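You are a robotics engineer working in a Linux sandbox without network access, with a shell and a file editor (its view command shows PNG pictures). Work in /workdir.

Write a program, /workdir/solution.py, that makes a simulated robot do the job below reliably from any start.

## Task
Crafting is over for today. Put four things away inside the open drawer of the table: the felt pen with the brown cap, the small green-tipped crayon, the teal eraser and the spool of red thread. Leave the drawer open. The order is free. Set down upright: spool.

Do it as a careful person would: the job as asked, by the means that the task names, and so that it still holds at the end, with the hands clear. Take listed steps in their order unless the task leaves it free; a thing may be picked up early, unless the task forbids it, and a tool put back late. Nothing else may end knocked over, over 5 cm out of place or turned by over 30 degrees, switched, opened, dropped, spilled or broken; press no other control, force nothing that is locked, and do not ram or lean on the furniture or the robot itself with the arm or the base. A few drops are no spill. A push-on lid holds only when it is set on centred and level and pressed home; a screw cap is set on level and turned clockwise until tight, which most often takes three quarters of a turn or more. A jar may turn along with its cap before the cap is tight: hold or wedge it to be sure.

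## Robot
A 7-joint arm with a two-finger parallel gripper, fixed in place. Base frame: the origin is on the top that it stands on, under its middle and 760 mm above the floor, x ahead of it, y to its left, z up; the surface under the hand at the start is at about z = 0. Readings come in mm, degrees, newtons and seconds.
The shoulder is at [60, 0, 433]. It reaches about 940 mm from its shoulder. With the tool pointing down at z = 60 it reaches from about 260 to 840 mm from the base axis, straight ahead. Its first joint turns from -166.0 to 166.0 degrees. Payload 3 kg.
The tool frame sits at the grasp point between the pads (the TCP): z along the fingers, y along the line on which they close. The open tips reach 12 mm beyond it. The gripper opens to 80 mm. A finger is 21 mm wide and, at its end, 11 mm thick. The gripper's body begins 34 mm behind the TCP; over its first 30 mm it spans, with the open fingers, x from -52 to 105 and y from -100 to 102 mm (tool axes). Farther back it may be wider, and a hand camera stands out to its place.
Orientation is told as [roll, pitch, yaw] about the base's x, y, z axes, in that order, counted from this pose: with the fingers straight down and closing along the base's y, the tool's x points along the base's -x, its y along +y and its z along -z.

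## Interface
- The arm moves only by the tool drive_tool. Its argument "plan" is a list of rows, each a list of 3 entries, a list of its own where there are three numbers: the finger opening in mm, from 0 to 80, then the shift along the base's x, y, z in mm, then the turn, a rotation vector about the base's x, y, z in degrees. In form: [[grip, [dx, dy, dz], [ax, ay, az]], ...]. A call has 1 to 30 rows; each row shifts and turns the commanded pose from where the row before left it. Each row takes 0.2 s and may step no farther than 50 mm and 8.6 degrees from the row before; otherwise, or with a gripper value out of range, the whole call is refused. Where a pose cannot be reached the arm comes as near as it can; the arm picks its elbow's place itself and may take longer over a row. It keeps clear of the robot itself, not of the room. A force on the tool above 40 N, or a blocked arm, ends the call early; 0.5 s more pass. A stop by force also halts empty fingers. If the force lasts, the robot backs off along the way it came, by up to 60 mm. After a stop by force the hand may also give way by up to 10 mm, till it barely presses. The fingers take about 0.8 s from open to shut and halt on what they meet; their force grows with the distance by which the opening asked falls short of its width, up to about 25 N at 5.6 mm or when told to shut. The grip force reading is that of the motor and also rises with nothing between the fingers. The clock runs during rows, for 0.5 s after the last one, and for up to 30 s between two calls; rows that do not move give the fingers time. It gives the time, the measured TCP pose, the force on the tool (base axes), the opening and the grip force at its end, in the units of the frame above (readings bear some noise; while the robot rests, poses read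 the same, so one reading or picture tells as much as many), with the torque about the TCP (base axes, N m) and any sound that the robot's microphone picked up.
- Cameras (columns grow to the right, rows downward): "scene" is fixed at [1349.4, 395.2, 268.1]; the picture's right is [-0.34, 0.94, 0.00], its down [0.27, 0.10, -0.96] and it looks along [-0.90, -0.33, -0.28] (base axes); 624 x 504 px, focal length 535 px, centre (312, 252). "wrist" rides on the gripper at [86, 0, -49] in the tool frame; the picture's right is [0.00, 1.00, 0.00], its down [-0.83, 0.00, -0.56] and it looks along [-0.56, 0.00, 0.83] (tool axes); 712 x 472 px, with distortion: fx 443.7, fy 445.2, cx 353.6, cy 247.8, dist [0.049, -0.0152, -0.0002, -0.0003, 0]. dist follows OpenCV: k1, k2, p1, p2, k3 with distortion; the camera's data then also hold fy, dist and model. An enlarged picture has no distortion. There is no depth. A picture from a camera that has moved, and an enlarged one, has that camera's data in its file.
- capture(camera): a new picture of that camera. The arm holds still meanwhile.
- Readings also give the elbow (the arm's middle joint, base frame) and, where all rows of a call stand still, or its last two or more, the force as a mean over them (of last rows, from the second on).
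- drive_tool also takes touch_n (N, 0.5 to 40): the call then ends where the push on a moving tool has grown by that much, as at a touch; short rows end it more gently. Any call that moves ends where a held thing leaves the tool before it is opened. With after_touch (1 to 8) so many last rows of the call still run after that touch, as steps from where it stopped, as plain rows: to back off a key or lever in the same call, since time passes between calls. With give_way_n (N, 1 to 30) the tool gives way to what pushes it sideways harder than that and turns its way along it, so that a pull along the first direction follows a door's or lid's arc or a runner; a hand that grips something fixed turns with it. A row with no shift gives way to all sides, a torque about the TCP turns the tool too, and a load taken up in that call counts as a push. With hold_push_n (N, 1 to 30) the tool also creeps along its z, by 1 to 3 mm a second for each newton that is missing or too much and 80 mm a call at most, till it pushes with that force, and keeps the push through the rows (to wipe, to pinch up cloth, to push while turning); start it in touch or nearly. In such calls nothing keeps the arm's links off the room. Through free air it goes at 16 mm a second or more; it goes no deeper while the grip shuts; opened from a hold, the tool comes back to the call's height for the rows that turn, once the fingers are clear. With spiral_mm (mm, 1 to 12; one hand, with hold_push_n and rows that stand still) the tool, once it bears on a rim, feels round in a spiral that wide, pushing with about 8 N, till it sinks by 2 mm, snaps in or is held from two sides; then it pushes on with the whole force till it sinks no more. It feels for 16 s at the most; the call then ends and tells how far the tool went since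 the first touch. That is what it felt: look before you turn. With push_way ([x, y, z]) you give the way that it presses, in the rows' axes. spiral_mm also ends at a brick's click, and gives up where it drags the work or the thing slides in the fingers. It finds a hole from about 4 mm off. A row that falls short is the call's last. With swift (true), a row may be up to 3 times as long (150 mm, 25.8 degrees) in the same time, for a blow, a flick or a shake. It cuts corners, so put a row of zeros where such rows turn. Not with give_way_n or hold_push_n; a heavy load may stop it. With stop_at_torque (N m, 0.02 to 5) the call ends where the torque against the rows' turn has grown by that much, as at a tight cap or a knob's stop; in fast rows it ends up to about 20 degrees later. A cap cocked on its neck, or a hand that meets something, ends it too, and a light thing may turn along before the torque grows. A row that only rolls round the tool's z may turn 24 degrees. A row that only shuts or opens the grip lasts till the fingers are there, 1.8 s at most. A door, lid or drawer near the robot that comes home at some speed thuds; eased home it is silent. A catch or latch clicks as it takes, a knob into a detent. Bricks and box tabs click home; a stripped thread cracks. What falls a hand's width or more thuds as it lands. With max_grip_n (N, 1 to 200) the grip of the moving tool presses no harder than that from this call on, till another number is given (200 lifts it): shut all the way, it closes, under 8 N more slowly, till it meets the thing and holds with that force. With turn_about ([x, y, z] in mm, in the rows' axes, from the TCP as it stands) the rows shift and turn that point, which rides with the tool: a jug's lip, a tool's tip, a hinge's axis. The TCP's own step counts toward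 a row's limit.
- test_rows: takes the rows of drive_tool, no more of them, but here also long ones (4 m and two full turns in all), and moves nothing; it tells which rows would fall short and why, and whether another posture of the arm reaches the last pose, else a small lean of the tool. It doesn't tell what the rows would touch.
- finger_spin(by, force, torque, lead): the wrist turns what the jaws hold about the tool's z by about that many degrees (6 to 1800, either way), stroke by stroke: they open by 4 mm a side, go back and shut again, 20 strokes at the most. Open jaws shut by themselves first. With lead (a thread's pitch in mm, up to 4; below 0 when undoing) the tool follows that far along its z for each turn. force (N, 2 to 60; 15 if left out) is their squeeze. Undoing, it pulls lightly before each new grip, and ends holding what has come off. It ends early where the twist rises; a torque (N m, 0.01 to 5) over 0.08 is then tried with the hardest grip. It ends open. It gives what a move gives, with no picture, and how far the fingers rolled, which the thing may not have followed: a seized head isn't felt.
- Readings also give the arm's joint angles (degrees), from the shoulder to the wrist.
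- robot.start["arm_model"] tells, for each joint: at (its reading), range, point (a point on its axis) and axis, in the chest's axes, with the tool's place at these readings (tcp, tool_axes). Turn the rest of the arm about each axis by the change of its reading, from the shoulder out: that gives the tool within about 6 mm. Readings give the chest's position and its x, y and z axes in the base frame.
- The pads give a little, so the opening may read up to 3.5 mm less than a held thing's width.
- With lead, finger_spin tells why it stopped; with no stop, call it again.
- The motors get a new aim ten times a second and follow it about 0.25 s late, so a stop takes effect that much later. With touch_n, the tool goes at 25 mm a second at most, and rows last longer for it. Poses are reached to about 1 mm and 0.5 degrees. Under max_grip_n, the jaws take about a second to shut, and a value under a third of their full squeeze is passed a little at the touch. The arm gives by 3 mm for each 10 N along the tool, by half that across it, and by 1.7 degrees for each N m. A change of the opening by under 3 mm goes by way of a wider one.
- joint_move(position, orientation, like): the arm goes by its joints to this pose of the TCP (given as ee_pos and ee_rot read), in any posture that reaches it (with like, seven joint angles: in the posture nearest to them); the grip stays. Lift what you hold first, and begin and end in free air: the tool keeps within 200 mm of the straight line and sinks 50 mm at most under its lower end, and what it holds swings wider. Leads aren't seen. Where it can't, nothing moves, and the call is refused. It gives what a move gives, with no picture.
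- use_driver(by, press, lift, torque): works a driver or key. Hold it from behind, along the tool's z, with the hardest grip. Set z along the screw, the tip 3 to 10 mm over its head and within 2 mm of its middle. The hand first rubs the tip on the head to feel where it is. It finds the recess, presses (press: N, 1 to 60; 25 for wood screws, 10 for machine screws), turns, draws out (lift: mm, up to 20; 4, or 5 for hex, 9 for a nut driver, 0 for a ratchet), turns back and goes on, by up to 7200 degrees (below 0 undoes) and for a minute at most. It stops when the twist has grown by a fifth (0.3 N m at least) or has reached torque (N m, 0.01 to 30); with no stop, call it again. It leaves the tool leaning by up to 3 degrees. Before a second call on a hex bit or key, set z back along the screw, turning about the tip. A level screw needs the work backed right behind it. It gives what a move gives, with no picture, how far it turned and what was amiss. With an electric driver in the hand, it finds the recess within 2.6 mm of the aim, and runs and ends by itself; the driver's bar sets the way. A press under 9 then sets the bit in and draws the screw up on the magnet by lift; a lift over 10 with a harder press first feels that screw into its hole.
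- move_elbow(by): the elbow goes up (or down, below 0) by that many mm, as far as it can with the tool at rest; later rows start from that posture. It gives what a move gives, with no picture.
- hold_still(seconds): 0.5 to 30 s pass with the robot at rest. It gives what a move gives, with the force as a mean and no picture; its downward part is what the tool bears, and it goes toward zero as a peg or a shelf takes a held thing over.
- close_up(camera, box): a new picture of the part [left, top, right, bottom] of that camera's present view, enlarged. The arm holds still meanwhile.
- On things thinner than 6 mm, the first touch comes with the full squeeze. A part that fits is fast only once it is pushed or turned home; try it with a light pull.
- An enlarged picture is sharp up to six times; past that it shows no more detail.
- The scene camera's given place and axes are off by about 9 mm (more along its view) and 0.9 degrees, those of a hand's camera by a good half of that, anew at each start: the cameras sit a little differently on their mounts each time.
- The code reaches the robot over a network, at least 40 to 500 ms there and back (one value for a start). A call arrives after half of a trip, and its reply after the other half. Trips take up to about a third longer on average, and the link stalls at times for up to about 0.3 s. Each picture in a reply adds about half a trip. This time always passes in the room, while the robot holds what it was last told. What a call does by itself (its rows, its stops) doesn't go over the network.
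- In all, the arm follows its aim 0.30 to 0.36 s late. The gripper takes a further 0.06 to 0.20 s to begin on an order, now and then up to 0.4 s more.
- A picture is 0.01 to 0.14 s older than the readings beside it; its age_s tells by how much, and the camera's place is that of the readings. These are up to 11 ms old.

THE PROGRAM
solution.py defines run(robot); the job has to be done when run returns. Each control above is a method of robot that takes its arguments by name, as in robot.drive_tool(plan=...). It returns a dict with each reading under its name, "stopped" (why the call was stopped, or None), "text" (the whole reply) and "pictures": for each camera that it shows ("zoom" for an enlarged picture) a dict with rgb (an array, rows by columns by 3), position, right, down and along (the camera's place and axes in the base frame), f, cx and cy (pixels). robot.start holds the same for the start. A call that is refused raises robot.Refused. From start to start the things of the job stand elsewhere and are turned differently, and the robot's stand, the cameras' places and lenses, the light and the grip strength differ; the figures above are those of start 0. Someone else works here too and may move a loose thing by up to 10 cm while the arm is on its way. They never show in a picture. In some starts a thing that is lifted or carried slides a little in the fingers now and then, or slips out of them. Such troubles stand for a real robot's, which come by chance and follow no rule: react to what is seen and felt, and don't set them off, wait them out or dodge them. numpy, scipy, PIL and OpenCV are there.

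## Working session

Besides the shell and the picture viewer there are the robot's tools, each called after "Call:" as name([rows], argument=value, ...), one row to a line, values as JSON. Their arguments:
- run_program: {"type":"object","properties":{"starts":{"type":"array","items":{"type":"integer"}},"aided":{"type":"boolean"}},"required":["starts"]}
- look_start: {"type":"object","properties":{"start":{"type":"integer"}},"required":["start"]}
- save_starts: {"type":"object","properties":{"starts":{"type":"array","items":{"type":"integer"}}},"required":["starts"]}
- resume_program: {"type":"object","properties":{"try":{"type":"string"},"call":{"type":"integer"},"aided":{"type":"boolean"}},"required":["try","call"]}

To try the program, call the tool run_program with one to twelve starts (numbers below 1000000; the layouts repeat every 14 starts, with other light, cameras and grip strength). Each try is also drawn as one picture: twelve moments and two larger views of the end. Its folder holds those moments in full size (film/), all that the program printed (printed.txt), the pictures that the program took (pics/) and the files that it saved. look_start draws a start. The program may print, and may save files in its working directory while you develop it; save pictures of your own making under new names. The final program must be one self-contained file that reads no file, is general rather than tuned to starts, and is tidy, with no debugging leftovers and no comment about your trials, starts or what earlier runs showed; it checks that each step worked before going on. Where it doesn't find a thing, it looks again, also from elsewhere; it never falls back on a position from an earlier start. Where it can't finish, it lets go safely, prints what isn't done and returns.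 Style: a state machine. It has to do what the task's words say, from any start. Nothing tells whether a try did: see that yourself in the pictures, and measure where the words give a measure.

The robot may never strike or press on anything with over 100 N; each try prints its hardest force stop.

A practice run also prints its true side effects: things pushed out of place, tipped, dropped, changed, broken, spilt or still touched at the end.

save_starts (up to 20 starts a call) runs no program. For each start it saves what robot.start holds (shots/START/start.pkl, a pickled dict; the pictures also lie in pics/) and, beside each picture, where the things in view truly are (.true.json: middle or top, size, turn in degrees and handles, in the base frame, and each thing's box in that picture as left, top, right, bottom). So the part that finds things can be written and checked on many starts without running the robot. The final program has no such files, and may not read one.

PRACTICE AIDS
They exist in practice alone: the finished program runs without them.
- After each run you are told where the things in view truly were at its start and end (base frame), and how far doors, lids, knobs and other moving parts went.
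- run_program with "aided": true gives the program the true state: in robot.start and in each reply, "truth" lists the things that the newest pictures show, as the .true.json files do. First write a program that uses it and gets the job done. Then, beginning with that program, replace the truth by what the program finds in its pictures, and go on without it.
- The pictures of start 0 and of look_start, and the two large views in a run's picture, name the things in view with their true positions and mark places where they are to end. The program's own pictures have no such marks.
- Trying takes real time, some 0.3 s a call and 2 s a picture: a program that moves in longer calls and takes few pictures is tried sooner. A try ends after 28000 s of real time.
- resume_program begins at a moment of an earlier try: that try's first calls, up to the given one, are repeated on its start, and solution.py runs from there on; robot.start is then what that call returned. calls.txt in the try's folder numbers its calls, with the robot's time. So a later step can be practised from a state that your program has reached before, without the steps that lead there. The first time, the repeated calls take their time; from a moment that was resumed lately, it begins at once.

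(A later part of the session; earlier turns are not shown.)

View /workdir/runs/028_start102/film.png

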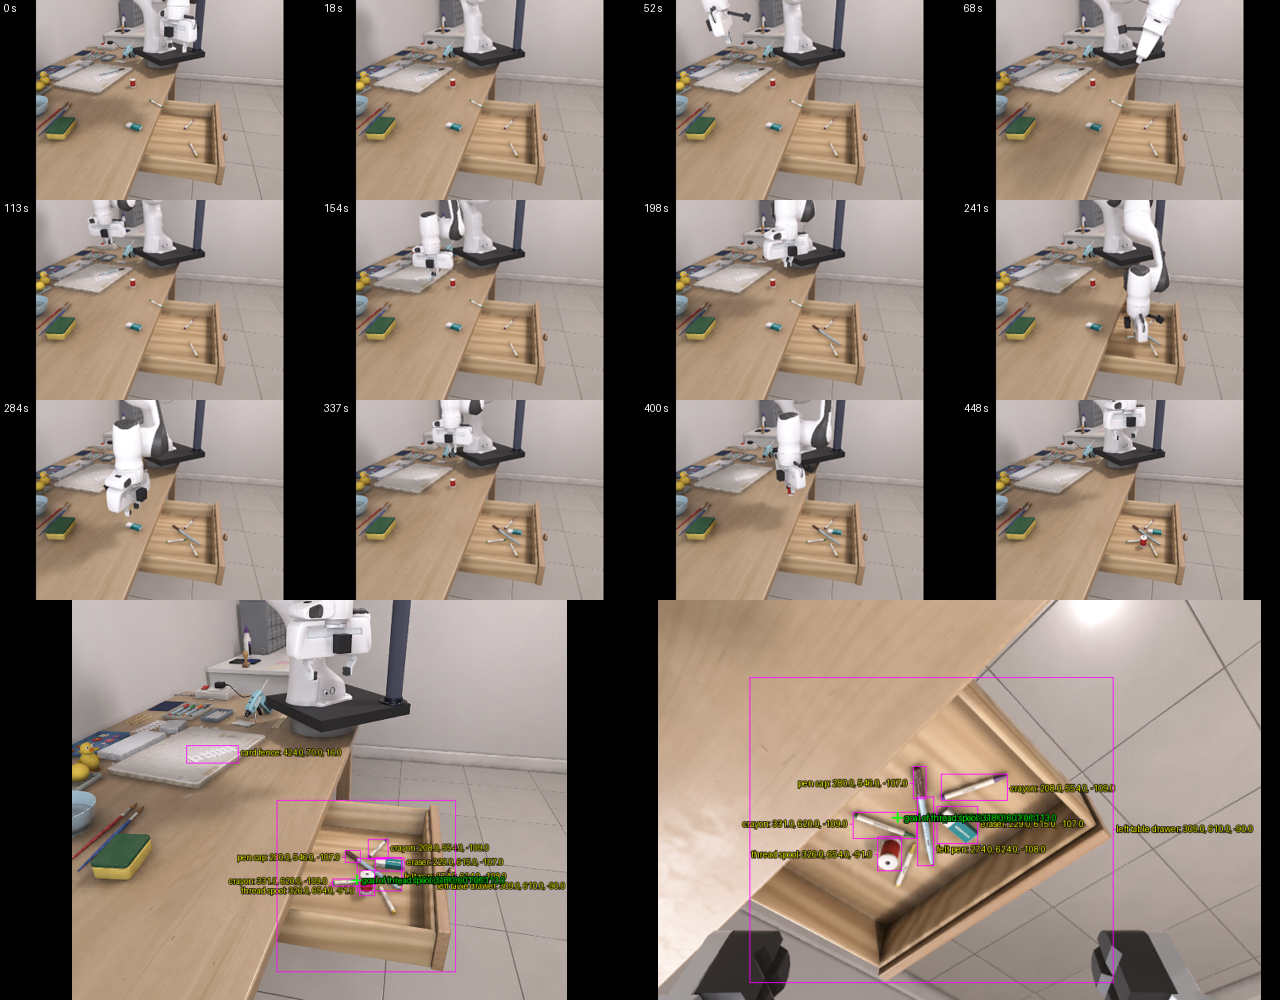

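Call:
run_program(starts=[112,113,1234,2345,3456,4567,5678,6789,7890,8901,9012,10123])

```text
start 112: the program ran to its end; ended at 426 s after 168 calls; force stops 0; side effects: none; picture: runs/029_start112/film.png
truly, at the start (base frame, mm): felt pen middle [287.0, -252.0, 21.0], turned -127.0 degrees; table left drawer top [650.0, 200.0, -113.0], turned 180.0 degrees; crayon middle [613.0, 51.0, 4.0], turned -107.0 degrees; eraser middle [464.0, -14.0, 6.0], turned -117.0 degrees; thread spool middle [521.0, 40.0, 22.0], turned 30.0 degrees; card fence middle [349.0, -250.0, 16.0], turned 144.0 degrees; bamboo board middle [334.0, -312.0, 8.0], turned 173.0 degrees; pen cap middle [224.0, -204.0, 22.0], turned -127.0 degrees; art brush middle [755.0, -292.0, 5.0], turned -179.0 degrees; foam egg middle [565.0, -502.0, 27.0], turned 110.0 degrees; art brush middle [767.0, -262.0, 5.0], turned -176.0 degrees; foam ball middle [627.0, -495.0, 20.0], turned 180.0 degrees; water bowl middle [760.0, -385.0, 25.0], turned 180.0 degrees; foam ball middle [671.0, -514.0, 20.0], turned -160.0 degrees; egg tray middle [612.0, -535.0, 7.0], turned 180.0 degrees
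truly, at the end (base frame, mm): felt pen middle [638.0, 248.0, -108.0], turned -40.0 degrees; table left drawer top [650.0, 200.0, -113.0], turned 180.0 degrees; crayon middle [713.0, 232.0, -109.0], turned -130.0 degrees; eraser middle [596.0, 271.0, -107.0], turned -90.0 degrees; thread spool middle [670.0, 231.0, -91.0], turned -62.0 degrees; pen cap middle [588.0, 188.0, -107.0], turned -40.0 degrees; crayon middle [539.0, 244.0, -109.0], turned 157.0 degrees; left table drawer middle [650.0, 213.0, -90.0], slid to 310.0 (shut 0.0, open 310.0)
truly, parts that move: glue gun trigger turns from 0 (shut) to 24 (open) degrees: -0 at the start, -0 to -0 on the way, -0 at the end; left table drawer slides from 0 (shut) to 310 (open) mm: 310 at the start, 310 to 310 on the way, 310 at the end; wire stand turns from 0 (shut) to 125 (open) degrees: -0 at the start, -0 to -0 on the way, -0 at the end
All four things are in the drawer.

start 113: the program ran to its end; ended at 394 s after 181 calls; force stops 0; side effects: none; picture: runs/029_start113/film.png
truly, at the start (base frame, mm): felt pen middle [345.0, -10.0, 21.0], turned -82.0 degrees; table left drawer top [283.0, 566.0, -113.0], turned -135.0 degrees; crayon middle [220.0, 332.0, 4.0], turned -18.0 degrees; eraser middle [411.0, 354.0, 6.0], turned -58.0 degrees; thread spool middle [454.0, 488.0, 22.0], turned 70.0 degrees; card fence middle [389.0, 35.0, 16.0], turned -171.0 degrees; art brush middle [692.0, 322.0, 5.0], turned -131.0 degrees; art brush middle [705.0, 292.0, 5.0], turned -134.0 degrees; sponge middle [693.0, 424.0, 16.0]
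truly, at the end (base frame, mm): felt pen middle [235.0, 590.0, -108.0], turned 5.0 degrees; table left drawer top [283.0, 566.0, -113.0], turned -135.0 degrees; crayon middle [310.0, 647.0, -109.0], turned -85.0 degrees; eraser middle [187.0, 574.0, -107.0], turned -45.0 degrees; thread spool middle [274.0, 602.0, -91.0], turned -25.0 degrees; pen cap middle [242.0, 512.0, -107.0], turned 5.0 degrees; crayon middle [172.0, 518.0, -109.0], turned -158.0 degrees; left table drawer middle [273.0, 575.0, -90.0], slid to 310.0 (shut 0.0, open 310.0)
truly, parts that move: glue gun trigger turns from 0 (shut) to 24 (open) degrees: -0 at the start, -0 to -0 on the way, -0 at the end; wire stand turns from 0 (shut) to 125 (open) degrees: -0 at the start, -0 to -0 on the way, -0 at the end; left table drawer slides from 0 (shut) to 310 (open) mm: 310 at the start, 310 to 310 on the way, 310 at the end
All four things are in the drawer.

start 1234: the program ran to its end; ended at 410 s after 192 calls; force stops 0; side effects: none; picture: runs/029_start1234/film.png
truly, at the start (base frame, mm): felt pen middle [25.0, -380.0, 21.0], turned -172.0 degrees; table left drawer top [601.0, -318.0, -113.0], turned 135.0 degrees; crayon middle [301.0, -414.0, 4.0], turned -56.0 degrees; eraser middle [332.0, -302.0, 6.0], turned 179.0 degrees; thread spool middle [374.0, -366.0, 22.0], turned 115.0 degrees; left table drawer middle [610.0, -309.0, -90.0], slid to 310.0 (shut 0.0, open 310.0); crayon middle [554.0, -208.0, -109.0], turned 112.0 degrees
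truly, at the end (base frame, mm): felt pen middle [621.0, -274.0, -108.0], turned -85.0 degrees; table left drawer top [601.0, -318.0, -113.0], turned 135.0 degrees; crayon middle [623.0, -346.0, -109.0], turned -125.0 degrees; eraser middle [674.0, -356.0, -107.0], turned -95.0 degrees; thread spool middle [607.0, -225.0, -91.0], turned 161.0 degrees; crayon middle [554.0, -208.0, -109.0], turned 112.0 degrees; pen cap middle [543.0, -280.0, -107.0], turned -85.0 degrees; left table drawer middle [610.0, -309.0, -90.0], slid to 310.0 (shut 0.0, open 310.0)
truly, parts that move: left table drawer slides from 0 (shut) to 310 (open) mm: 310 at the start, 310 to 310 on the way, 310 at the end; glue gun trigger turns from 0 (shut) to 24 (open) degrees: -0 at the start, -0 to -0 on the way, -0 at the end; right table drawer slides from 0 (shut) to 310 (open) mm: 0 at the start, 0 to 0 on the way, 0 at the end
All four things are in the drawer.

start 2345: the program ran to its end; ended at 389 s after 175 calls; force stops 0; side effects: none; picture: runs/029_start2345/film.png
truly, at the start (base frame, mm): felt pen middle [451.0, 96.0, 21.0], turned -82.0 degrees; table left drawer top [389.0, 672.0, -113.0], turned -135.0 degrees; crayon middle [341.0, 308.0, 4.0], turned -159.0 degrees; eraser middle [648.0, 480.0, 6.0], turned -146.0 degrees; thread spool middle [508.0, 402.0, 22.0], turned 83.0 degrees; card fence middle [495.0, 141.0, 16.0], turned -171.0 degrees; pen cap middle [374.0, 85.0, 22.0], turned -82.0 degrees; bamboo board middle [527.0, 87.0, 8.0], turned -142.0 degrees
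truly, at the end (base frame, mm): felt pen middle [327.0, 698.0, -108.0], turned 15.0 degrees; table left drawer top [389.0, 672.0, -113.0], turned -135.0 degrees; eraser middle [381.0, 670.0, -107.0], turned -35.0 degrees; thread spool middle [286.0, 650.0, -91.0], turned 142.0 degrees; card fence middle [495.0, 141.0, 16.0], turned -171.0 degrees
truly, parts that move: glue gun trigger turns from 0 (shut) to 24 (open) degrees: -0 at the start, -0 to -0 on the way, -0 at the end; socket switch turns from -11 (shut) to 11 (open) degrees: -11 at the start, -11 to -11 on the way, -11 at the end; left table drawer slides from 0 (shut) to 310 (open) mm: 310 at the start, 310 to 310 on the way, 310 at the end; wire stand turns from 0 (shut) to 125 (open) degrees: -0 at the start, -0 to -0 on the way, -0 at the end; right table drawer slides from 0 (shut) to 310 (open) mm: 0 at the start, 0 to 0 on the way, 0 at the end
All four things are in the drawer.

start 3456: the program ran to its end; ended at 361 s after 168 calls; force stops 0; side effects: none; picture: runs/029_start3456/film.png
truly, at the start (base frame, mm): felt pen middle [337.0, -252.0, 21.0], turned -127.0 degrees; table left drawer top [700.0, 200.0, -113.0], turned 180.0 degrees; crayon middle [681.0, 99.0, 4.0], turned -173.0 degrees; eraser middle [505.0, 13.0, 6.0], turned 128.0 degrees; thread spool middle [496.0, -101.0, 22.0], turned -99.0 degrees; card fence middle [399.0, -250.0, 16.0], turned 144.0 degrees; pen cap middle [274.0, -204.0, 22.0], turned -127.0 degrees; bamboo board middle [384.0, -312.0, 8.0], turned 173.0 degrees; art brush middle [817.0, -262.0, 5.0], turned -176.0 degrees; art brush middle [805.0, -292.0, 5.0], turned -179.0 degrees; left table drawer middle [700.0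, 213.0, -90.0], slid to 310.0 (shut 0.0, open 310.0); sponge middle [890.0, -190.0, 16.0]; crayon middle [589.0, 244.0, -109.0], turned 157.0 degrees
truly, at the end (base frame, mm): felt pen middle [683.0, 249.0, -108.0], turned -39.0 degrees; table left drawer top [700.0, 200.0, -113.0], turned 180.0 degrees; crayon middle [713.0, 197.0, -109.0], turned 100.0 degrees; eraser middle [644.0, 271.0, -107.0], turned 90.0 degrees; thread spool middle [732.0, 233.0, -91.0], turned 166.0 degrees; pen cap middle [633.0, 188.0, -107.0], turned -39.0 degrees; crayon middle [589.0, 244.0, -109.0], turned 157.0 degrees; left table drawer middle [700.0, 213.0, -90.0], slid to 310.0 (shut 0.0, open 310.0)
truly, parts that move: left table drawer slides from 0 (shut) to 310 (open) mm: 310 at the start, 310 to 310 on the way, 310 at the end; wire stand turns from 0 (shut) to 125 (open) degrees: -0 at the start, -0 to -0 on the way, -0 at the end; right table drawer slides from 0 (shut) to 310 (open) mm: 0 at the start, 0 to 0 on the way, 0 at the end
All four things are in the drawer.

start 4567: the program ran to its end; ended at 578 s after 255 calls; force stops 0; side effects: none; picture: runs/029_start4567/film.png
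truly, at the start (base frame, mm): felt pen middle [25.0, -380.0, 21.0], turned -172.0 degrees; table left drawer top [601.0, -318.0, -113.0], turned 135.0 degrees; crayon middle [447.0, -508.0, 4.0], turned 31.0 degrees; eraser middle [305.0, -307.0, 6.0], turned 86.0 degrees; thread spool middle [196.0, -255.0, 22.0], turned 35.0 degrees; crayon middle [554.0, -208.0, -109.0], turned 112.0 degrees; left table drawer middle [610.0, -309.0, -90.0], slid to 310.0 (shut 0.0, open 310.0)
truly, at the end (base frame, mm): felt pen middle [620.0, -271.0, -108.0], turned -85.0 degrees; table left drawer top [601.0, -318.0, -113.0], turned 135.0 degrees; crayon middle [654.0, -361.0, -109.0], turned -115.0 degrees; eraser middle [617.0, -322.0, -107.0], turned -115.0 degrees; thread spool middle [602.0, -221.0, -91.0], turned 75.0 degrees; crayon middle [554.0, -208.0, -109.0], turned 112.0 degrees; pen cap middle [542.0, -277.0, -107.0], turned -85.0 degrees; left table drawer middle [610.0, -309.0, -90.0], slid to 310.0 (shut 0.0, open 310.0)
truly, parts that move: left table drawer slides from 0 (shut) to 310 (open) mm: 310 at the start, 310 to 310 on the way, 310 at the end; glue gun trigger turns from 0 (shut) to 24 (open) degrees: -0 at the start, -0 to -0 on the way, -0 at the end; right table drawer slides from 0 (shut) to 310 (open) mm: 0 at the start, 0 to 0 on the way, 0 at the end
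The eraser slipped out of the fingers.
The eraser slipped out of the fingers.
The eraser slipped out of the fingers.
The spool slipped out of the fingers.
All four things are in the drawer.

start 5678: the program ran to its end; ended at 410 s after 177 calls; force stops 0; side effects: none; picture: runs/029_start5678/film.png
truly, at the start (base frame, mm): felt pen middle [337.0, -252.0, 21.0], turned -127.0 degrees; table left drawer top [700.0, 200.0, -113.0], turned 180.0 degrees; crayon middle [653.0, -79.0, 4.0], turned -62.0 degrees; eraser middle [781.0, 7.0, 6.0], turned 164.0 degrees; thread spool middle [690.0, 78.0, 22.0], turned 43.0 degrees; pen cap middle [274.0, -204.0, 22.0], turned -127.0 degrees; bamboo board middle [384.0, -312.0, 8.0], turned 173.0 degrees; card fence middle [399.0, -250.0, 16.0], turned 144.0 degrees; foam crumb middle [252.0, -458.0, 3.0], turned -165.0 degrees; small foam block middle [185.0, -488.0, 11.0], turned -171.0 degrees; long foam slab middle [370.0, -515.0, 11.0], turned 174.0 degrees; drip tile middle [75.0, -280.0, 3.0], turned 163.0 degrees; wire stand middle [41.0, -269.0, 9.0], turned to -0.0 degrees (shut 0.0, open 125.0); foam crumb middle [250.0, -560.0, 3.0], turned -65.0 degrees; foam crumb middle [498.0, -495.0, 3.0], turned -115.0 degrees; glue gun middle [-19.0, -252.0, 53.0], turned -17.0 degrees
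truly, at the end (base frame, mm): felt pen middle [696.0, 258.0, -108.0], turned -30.0 degrees; table left drawer top [700.0, 200.0, -113.0], turned 180.0 degrees; crayon middle [652.0, 270.0, -109.0], turned -90.0 degrees; eraser middle [729.0, 209.0, -107.0], turned -70.0 degrees; thread spool middle [628.0, 254.0, -91.0], turned 163.0 degrees; crayon middle [589.0, 244.0, -109.0], turned 157.0 degrees; pen cap middle [657.0, 190.0, -107.0], turned -30.0 degrees; left table drawer middle [700.0, 213.0, -90.0], slid to 310.0 (shut 0.0, open 310.0)
truly, parts that move: wire stand turns from 0 (shut) to 125 (open) degrees: -0 at the start, -0 to -0 on the way, -0 at the end; left table drawer slides from 0 (shut) to 310 (open) mm: 310 at the start, 310 to 310 on the way, 310 at the end; right table drawer slides from 0 (shut) to 310 (open) mm: 0 at the start, 0 to 0 on the way, 0 at the end
All four things are in the drawer.

start 6789: the program ran to its end; ended at 386 s after 176 calls; force stops 0; side effects: none; picture: runs/029_start6789/film.png
truly, at the start (base frame, mm): felt pen middle [310.0, -46.0, 21.0], turned -82.0 degrees; table left drawer top [247.0, 530.0, -113.0], turned -135.0 degrees; crayon middle [301.0, 254.0, 4.0], turned 41.0 degrees; eraser middle [441.0, 509.0, 6.0], turned -51.0 degrees; thread spool middle [325.0, 414.0, 22.0], turned -91.0 degrees; card fence middle [353.0, 0.0, 16.0], turned -171.0 degrees; art brush middle [657.0, 286.0, 5.0], turned -131.0 degrees; art brush middle [670.0, 257.0, 5.0], turned -134.0 degrees; bamboo board middle [386.0, -55.0, 8.0], turned -142.0 degrees; sponge middle [658.0, 389.0, 16.0]; pen cap middle [232.0, -57.0, 22.0], turned -82.0 degrees; water bowl middle [739.0, 194.0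, 25.0], turned -135.0 degrees; foam egg middle [684.0, -26.0, 27.0], turned 155.0 degrees; foam ball middle [723.0, 23.0, 20.0], turned -135.0 degrees; foam crumb middle [596.0, -104.0, 3.0], turned -70.0 degrees; craft chick middle [648.0, -103.0, 38.0], turned -149.0 degrees
truly, at the end (base frame, mm): felt pen middle [204.0, 565.0, -108.0], turned 15.0 degrees; table left drawer top [247.0, 530.0, -113.0], turned -135.0 degrees; crayon middle [276.0, 609.0, -109.0], turned -85.0 degrees; eraser middle [158.0, 541.0, -107.0], turned -45.0 degrees; thread spool middle [244.0, 571.0, -91.0], turned 174.0 degrees; pen cap middle [225.0, 490.0, -107.0], turned 15.0 degrees; left table drawer middle [238.0, 540.0, -90.0], slid to 310.0 (shut 0.0, open 310.0); crayon middle [137.0, 483.0, -109.0], turned -158.0 degrees; crayon middle [237.0, 622.0, -109.0], turned -111.0 degrees
truly, parts that move: wire stand turns from 0 (shut) to 125 (open) degrees: -0 at the start, -0 to -0 on the way, -0 at the end; left table drawer slides from 0 (shut) to 310 (open) mm: 310 at the start, 310 to 310 on the way, 310 at the end; right table drawer slides from 0 (shut) to 310 (open) mm: 0 at the start, 0 to 0 on the way, 0 at the end
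All four things are in the drawer.

start 7890: the program ran to its end; ended at 423 s after 193 calls; force stops 0; side effects: none; picture: runs/029_start7890/film.png
truly, at the start (base frame, mm): felt pen middle [337.0, -252.0, 21.0], turned -127.0 degrees; table left drawer top [700.0, 200.0, -113.0], turned 180.0 degrees; crayon middle [653.0, -79.0, 4.0], turned -62.0 degrees; eraser middle [781.0, 7.0, 6.0], turned 164.0 degrees; thread spool middle [690.0, 78.0, 22.0], turned 43.0 degrees; bamboo board middle [384.0, -312.0, 8.0], turned 173.0 degrees; card fence middle [399.0, -250.0, 16.0], turned 144.0 degrees; pen cap middle [274.0, -204.0, 22.0], turned -127.0 degrees; long foam slab middle [370.0, -515.0, 11.0], turned 174.0 degrees; foam crumb middle [498.0, -495.0, 3.0], turned -115.0 degrees; small foam block middle [185.0, -488.0, 11.0], turned -171.0 degrees; craft chick middle [536.0, -531.0, 38.0], turned 166.0 degrees; drip tile middle [75.0, -280.0, 3.0], turned 163.0 degrees; foam egg middle [615.0, -502.0, 27.0], turned 110.0 degrees; foam wing middle [446.0, -611.0, 5.0], turned 160.0 degrees; trimmings tray middle [370.0, -645.0, 6.0], turned -178.0 degrees
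truly, at the end (base frame, mm): felt pen middle [697.0, 249.0, -108.0], turned -40.0 degrees; table left drawer top [700.0, 200.0, -113.0], turned 180.0 degrees; crayon middle [653.0, 261.0, -109.0], turned -100.0 degrees; eraser middle [729.0, 211.0, -107.0], turned -70.0 degrees; thread spool middle [626.0, 258.0, -91.0], turned 104.0 degrees; crayon middle [589.0, 244.0, -109.0], turned 157.0 degrees; pen cap middle [647.0, 189.0, -107.0], turned -40.0 degrees; left table drawer middle [700.0, 213.0, -90.0], slid to 310.0 (shut 0.0, open 310.0)
truly, parts that move: glue gun trigger turns from 0 (shut) to 24 (open) degrees: -0 at the start, -0 to -0 on the way, -0 at the end; left table drawer slides from 0 (shut) to 310 (open) mm: 310 at the start, 310 to 310 on the way, 310 at the end; right table drawer slides from 0 (shut) to 310 (open) mm: 0 at the start, 0 to 0 on the way, 0 at the end
All four things are in the drawer.

start 8901: the program ran to its end; ended at 468 s after 211 calls; force stops 0; side effects: none; picture: runs/029_start8901/film.png
truly, at the start (base frame, mm): felt pen middle [613.0, 251.0, 21.0], turned 53.0 degrees; table left drawer top [250.0, -200.0, -113.0], turned 0.0 degrees; crayon middle [552.0, 116.0, 4.0], turned -3.0 degrees; eraser middle [334.0, 57.0, 6.0], turned -40.0 degrees; thread spool middle [544.0, 71.0, 22.0], turned 95.0 degrees; card fence middle [550.0, 250.0, 16.0], turned -36.0 degrees; bamboo board middle [566.0, 311.0, 8.0], turned -7.0 degrees; pen cap middle [676.0, 204.0, 22.0], turned 53.0 degrees; foam egg middle [335.0, 502.0, 27.0], turned -70.0 degrees; art brush middle [145.0, 292.0, 5.0], turned 1.0 degrees; art brush middle [133.0, 262.0, 5.0], turned 4.0 degrees; craft chick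 middle [414.0, 531.0, 38.0], turned -14.0 degrees; foam ball middle [273.0, 495.0, 20.0], turned 0.0 degrees; long foam slab middle [580.0, 515.0, 11.0], turned -6.0 degrees; foam egg middle [336.0, 567.0, 27.0], turned -65.0 degrees; egg tray middle [288.0, 535.0, 7.0], turned 0.0 degrees
truly, at the end (base frame, mm): felt pen middle [292.0, -263.0, -108.0], turned -150.0 degrees; table left drawer top [250.0, -200.0, -113.0], turned 0.0 degrees; crayon middle [251.0, -278.0, -109.0], turned 90.0 degrees; eraser middle [305.0, -194.0, -107.0], turned 80.0 degrees; thread spool middle [328.0, -257.0, -91.0], turned -25.0 degrees; left table drawer middle [250.0, -213.0, -90.0], slid to 310.0 (shut 0.0, open 310.0); crayon middle [362.0, -245.0, -109.0], turned -23.0 degrees; crayon middle [192.0, -273.0, -109.0], turned 24.0 degrees; pen cap middle [253.0, -195.0, -107.0], turned -150.0 degrees
truly, parts that move: sharpener crank turns from 0 (shut) to 360 (open) degrees: 0 at the start, 0 to 0 on the way, 0 at the end; left table drawer slides from 0 (shut) to 310 (open) mm: 310 at the start, 310 to 310 on the way, 310 at the end; right table drawer slides from 0 (shut) to 310 (open) mm: 0 at the start, 0 to 0 on the way, 0 at the end; glue gun trigger turns from 0 (shut) to 24 (open) degrees: -0 at the start, -0 to -0 on the way, -0 at the end
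All four things are in the drawer.

start 9012: the program ran to its end; ended at 484 s after 211 calls; force stops 0; side effects: none; picture: runs/029_start9012/film.png
truly, at the start (base frame, mm): felt pen middle [337.0, -252.0, 21.0], turned -127.0 degrees; table left drawer top [700.0, 200.0, -113.0], turned 180.0 degrees; crayon middle [384.0, -111.0, 4.0], turned 21.0 degrees; eraser middle [500.0, -4.0, 6.0], turned -158.0 degrees; thread spool middle [428.0, -10.0, 22.0], turned 158.0 degrees; crayon middle [589.0, 244.0, -109.0], turned 157.0 degrees; left table drawer middle [700.0, 213.0, -90.0], slid to 310.0 (shut 0.0, open 310.0)
truly, at the end (base frame, mm): felt pen middle [693.0, 256.0, -108.0], turned -30.0 degrees; table left drawer top [700.0, 200.0, -113.0], turned 180.0 degrees; crayon middle [652.0, 271.0, -109.0], turned 90.0 degrees; eraser middle [725.0, 207.0, -107.0], turned 110.0 degrees; thread spool middle [625.0, 257.0, -91.0], turned -141.0 degrees; crayon middle [589.0, 244.0, -109.0], turned 157.0 degrees; pen cap middle [654.0, 188.0, -107.0], turned -30.0 degrees; left table drawer middle [700.0, 213.0, -90.0], slid to 310.0 (shut 0.0, open 310.0)
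truly, parts that move: left table drawer slides from 0 (shut) to 310 (open) mm: 310 at the start, 310 to 310 on the way, 310 at the end; wire stand turns from 0 (shut) to 125 (open) degrees: -0 at the start, -0 to -0 on the way, -0 at the end; right table drawer slides from 0 (shut) to 310 (open) mm: 0 at the start, 0 to 0 on the way, 0 at the end
All four things are in the drawer.

start 10123: the program ran to its end; ended at 397 s after 181 calls; force stops 0; side effects: none; picture: runs/029_start10123/film.png
truly, at the start (base frame, mm): felt pen middle [345.0, -10.0, 21.0], turned -82.0 degrees; table left drawer top [283.0, 566.0, -113.0], turned -135.0 degrees; crayon middle [220.0, 332.0, 4.0], turned -18.0 degrees; eraser middle [411.0, 354.0, 6.0], turned -58.0 degrees; thread spool middle [454.0, 488.0, 22.0], turned 70.0 degrees; card fence middle [389.0, 35.0, 16.0], turned -171.0 degrees; art brush middle [692.0, 322.0, 5.0], turned -131.0 degrees; art brush middle [705.0, 292.0, 5.0], turned -134.0 degrees; bamboo board middle [421.0, -19.0, 8.0], turned -142.0 degrees; sponge middle [693.0, 424.0, 16.0]; water bowl middle [774.0, 230.0, 25.0], turned -135.0 degrees; foam egg middle [719.0, 9.0, 27.0], turned 155.0 degrees; pen cap middle [268.0, -21.0, 22.0], turned -82.0 degrees; foam ball middle [758.0, 58.0, 20.0], turned -135.0 degrees
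truly, at the end (base frame, mm): felt pen middle [234.0, 587.0, -108.0], turned 6.0 degrees; table left drawer top [283.0, 566.0, -113.0], turned -135.0 degrees; crayon middle [320.0, 622.0, -109.0], turned 155.0 degrees; eraser middle [284.0, 582.0, -107.0], turned 155.0 degrees; thread spool middle [182.0, 568.0, -91.0], turned 162.0 degrees; pen cap middle [242.0, 510.0, -107.0], turned 6.0 degrees; crayon middle [172.0, 518.0, -109.0], turned -158.0 degrees; left table drawer middle [273.0, 575.0, -90.0], slid to 310.0 (shut 0.0, open 310.0)
truly, parts that move: wire stand turns from 0 (shut) to 125 (open) degrees: -0 at the start, -0 to -0 on the way, -0 at the end; left table drawer slides from 0 (shut) to 310 (open) mm: 310 at the start, 310 to 310 on the way, 310 at the end; right table drawer slides from 0 (shut) to 310 (open) mm: 0 at the start, 0 to 0 on the way, 0 at the end
All four things are in the drawer.
```

```bash
cd /workdir && ls runs/029_start2345 runs/029_start2345/film; ls runs/029_start2345/pics | grep png | tail -8; cat runs/029_start2345/printed.txt
```

```text
runs/029_start2345:
calls.txt
film
film.png
pics
printed.txt
solution.py

runs/029_start2345/film:
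00_0s.png
01_18s.png
02_47s.png
03_91s.png
04_108s.png
05_131s.png
06_163s.png
07_198s.png
08_235s.png
09_280s.png
10_334s.png
11_389s.png
169_wrist.png
172_wrist.png
176_wrist.png
180_wrist.png
193_wrist.png
197_wrist.png
201_wrist.png
204_wrist.png
All four things are in the drawer.
```

View /workdir/runs/029_start2345/film.png

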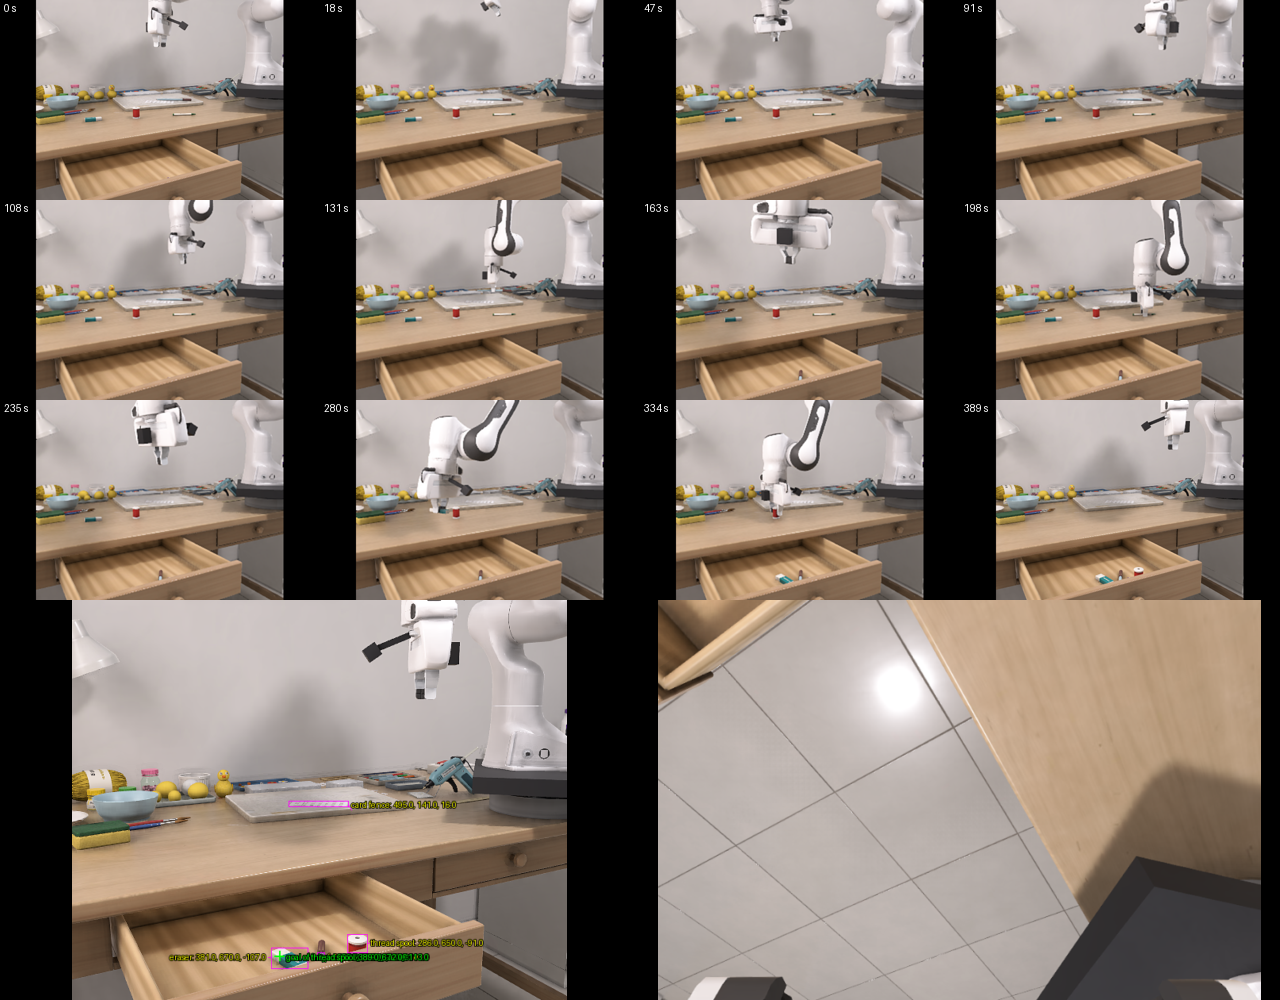

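View /workdir/runs/029_start2345/pics/204_wrist.png

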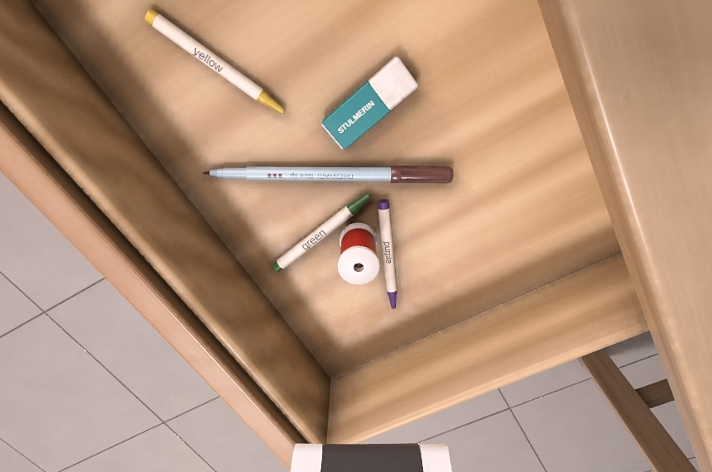

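```bash
cd /workdir && cmp solution.py runs/029_start2345/solution.py && cmp solution.py runs/028_start100/solution.py && echo same; grep -h "slipped" runs/028_*/printed.txt runs/029_*/printed.txt | sort | uniq -c; grep -l slipped runs/028_*/printed.txt runs/029_*/printed.txt; grep -n "#" solution.py | grep -iv "# ----" | cut -c1-150 | head -50
```

```text
same
      1 The crayon slipped out of the fingers.
      4 The eraser slipped out of the fingers.
      2 The spool slipped out of the fingers.
runs/028_start102/printed.txt
runs/028_start106/printed.txt
runs/028_start109/printed.txt
runs/029_start4567/printed.txt
19:# The robot
24:STRETCH = (210.0, 712.0)    # from the shoulder to the wrist
25:COLUMN = 115.0              # how near the wrist can come to the first axis
31:# The furniture
35:# The way of working
36:LOOKING_HEIGHT = 125.0      # the hand travels and looks from no lower than this
37:CLUTTER_HEIGHT = 180.0      # and from no lower than this behind the table's front strip
38:FRONT_STRIP, BACK_LIMIT = 260.0, 500.0      # from the table's edge; the hand looks from no farther back
39:CARRYING_HEIGHT = 60.0      # of a carried thing's underside, over the table
40:TIP_GAP = 1.2               # between the finger tips and the surface while they shut
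41:GRIP_PLAY = 18.0            # by which the fingers are wider than the thing on the way to it
42:RELEASE_PLAY = 10.0         # by which they open to let go
43:MOST_SLIDE = 21.0           # by which a held thing may touch down sooner than planned
44:STEEP_PITCHES = (-28, 50)   # the hand's steepest leans over a flat surface
45:RIGHTS_ITSELF = 12.0        # a tilt from which the spool settles upright when let go
46:DETOUR = 10.0               # the cost of a grip that only shifts the toppled spool to a better place
47:SURE = 0.25                 # the sureness from which a thing counts as seen
419:    weights: tuple      # their mix that sets the colour off from its surroundings
420:    usual: float        # by how much it usually does
421:    faint: float        # by how much at least
422:    tint: tuple         # range of the green-to-magenta tint, which no lamp changes
423:    warmth: tuple       # range of log(R/B)
458:    postures: tuple     # turns from lying flat in which it rests
459:    patch: tuple        # range of the area that its first part shows
960:# Points on the hand, in tool axes
962:    grid([-21, 0, 21], span(-103, 103, 21), [-34]),                         # the underside of its body
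963:    grid([-32, 32], span(-103, 103, 42), [-70, -110]),                      # its flanks
964:    grid([-55, -40], [-20, 0, 20], [-50, -95]),                             # the box at its side
965:    grid([66, 89, 112], [-20, 0, 20], [-49, -95]),                          # the camera
966:    heading(np.arange(0, 360, 45)) * 50 - 120 * UP,                         # the flange
967:    heading(np.arange(0, 360, 45)) * 75 - 175 * UP,                         # the last link
969:WRIST = heading(np.arange(0, 360, 45)) * WRIST_ASIDE - WRIST_BACK * UP      # wherever the forearm may join it
1057:    rolls = [0, -10, 10, -20, 20] if thing.kind is SPOOL else [0, -8, 8]     # more would lift a finger over it
1193:        # The hand leans out over the table's edge, where nothing is in its way.
1247:    thing: Thing = None                             # where it was last seen or left
1248:    leads: list = field(default_factory=list)       # where to look for it, the likeliest first
1249:    doubles: list = field(default_factory=list)     # other things that look like it
1250:    refused: list = field(default_factory=list)     # grasps that the hand could not take
1252:    fell: bool = False                              # it slipped, and has not been set down since
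1255:    steady: int = 0                                 # missed grasps after which it still was in the same place
1277:        self.spots = []         # poses for setting the held thing down, the best first
1278:        self.free = []          # places on the table from which a thing was taken
1279:        self.searched = {}      # the views taken of each patch of the table in searches
```

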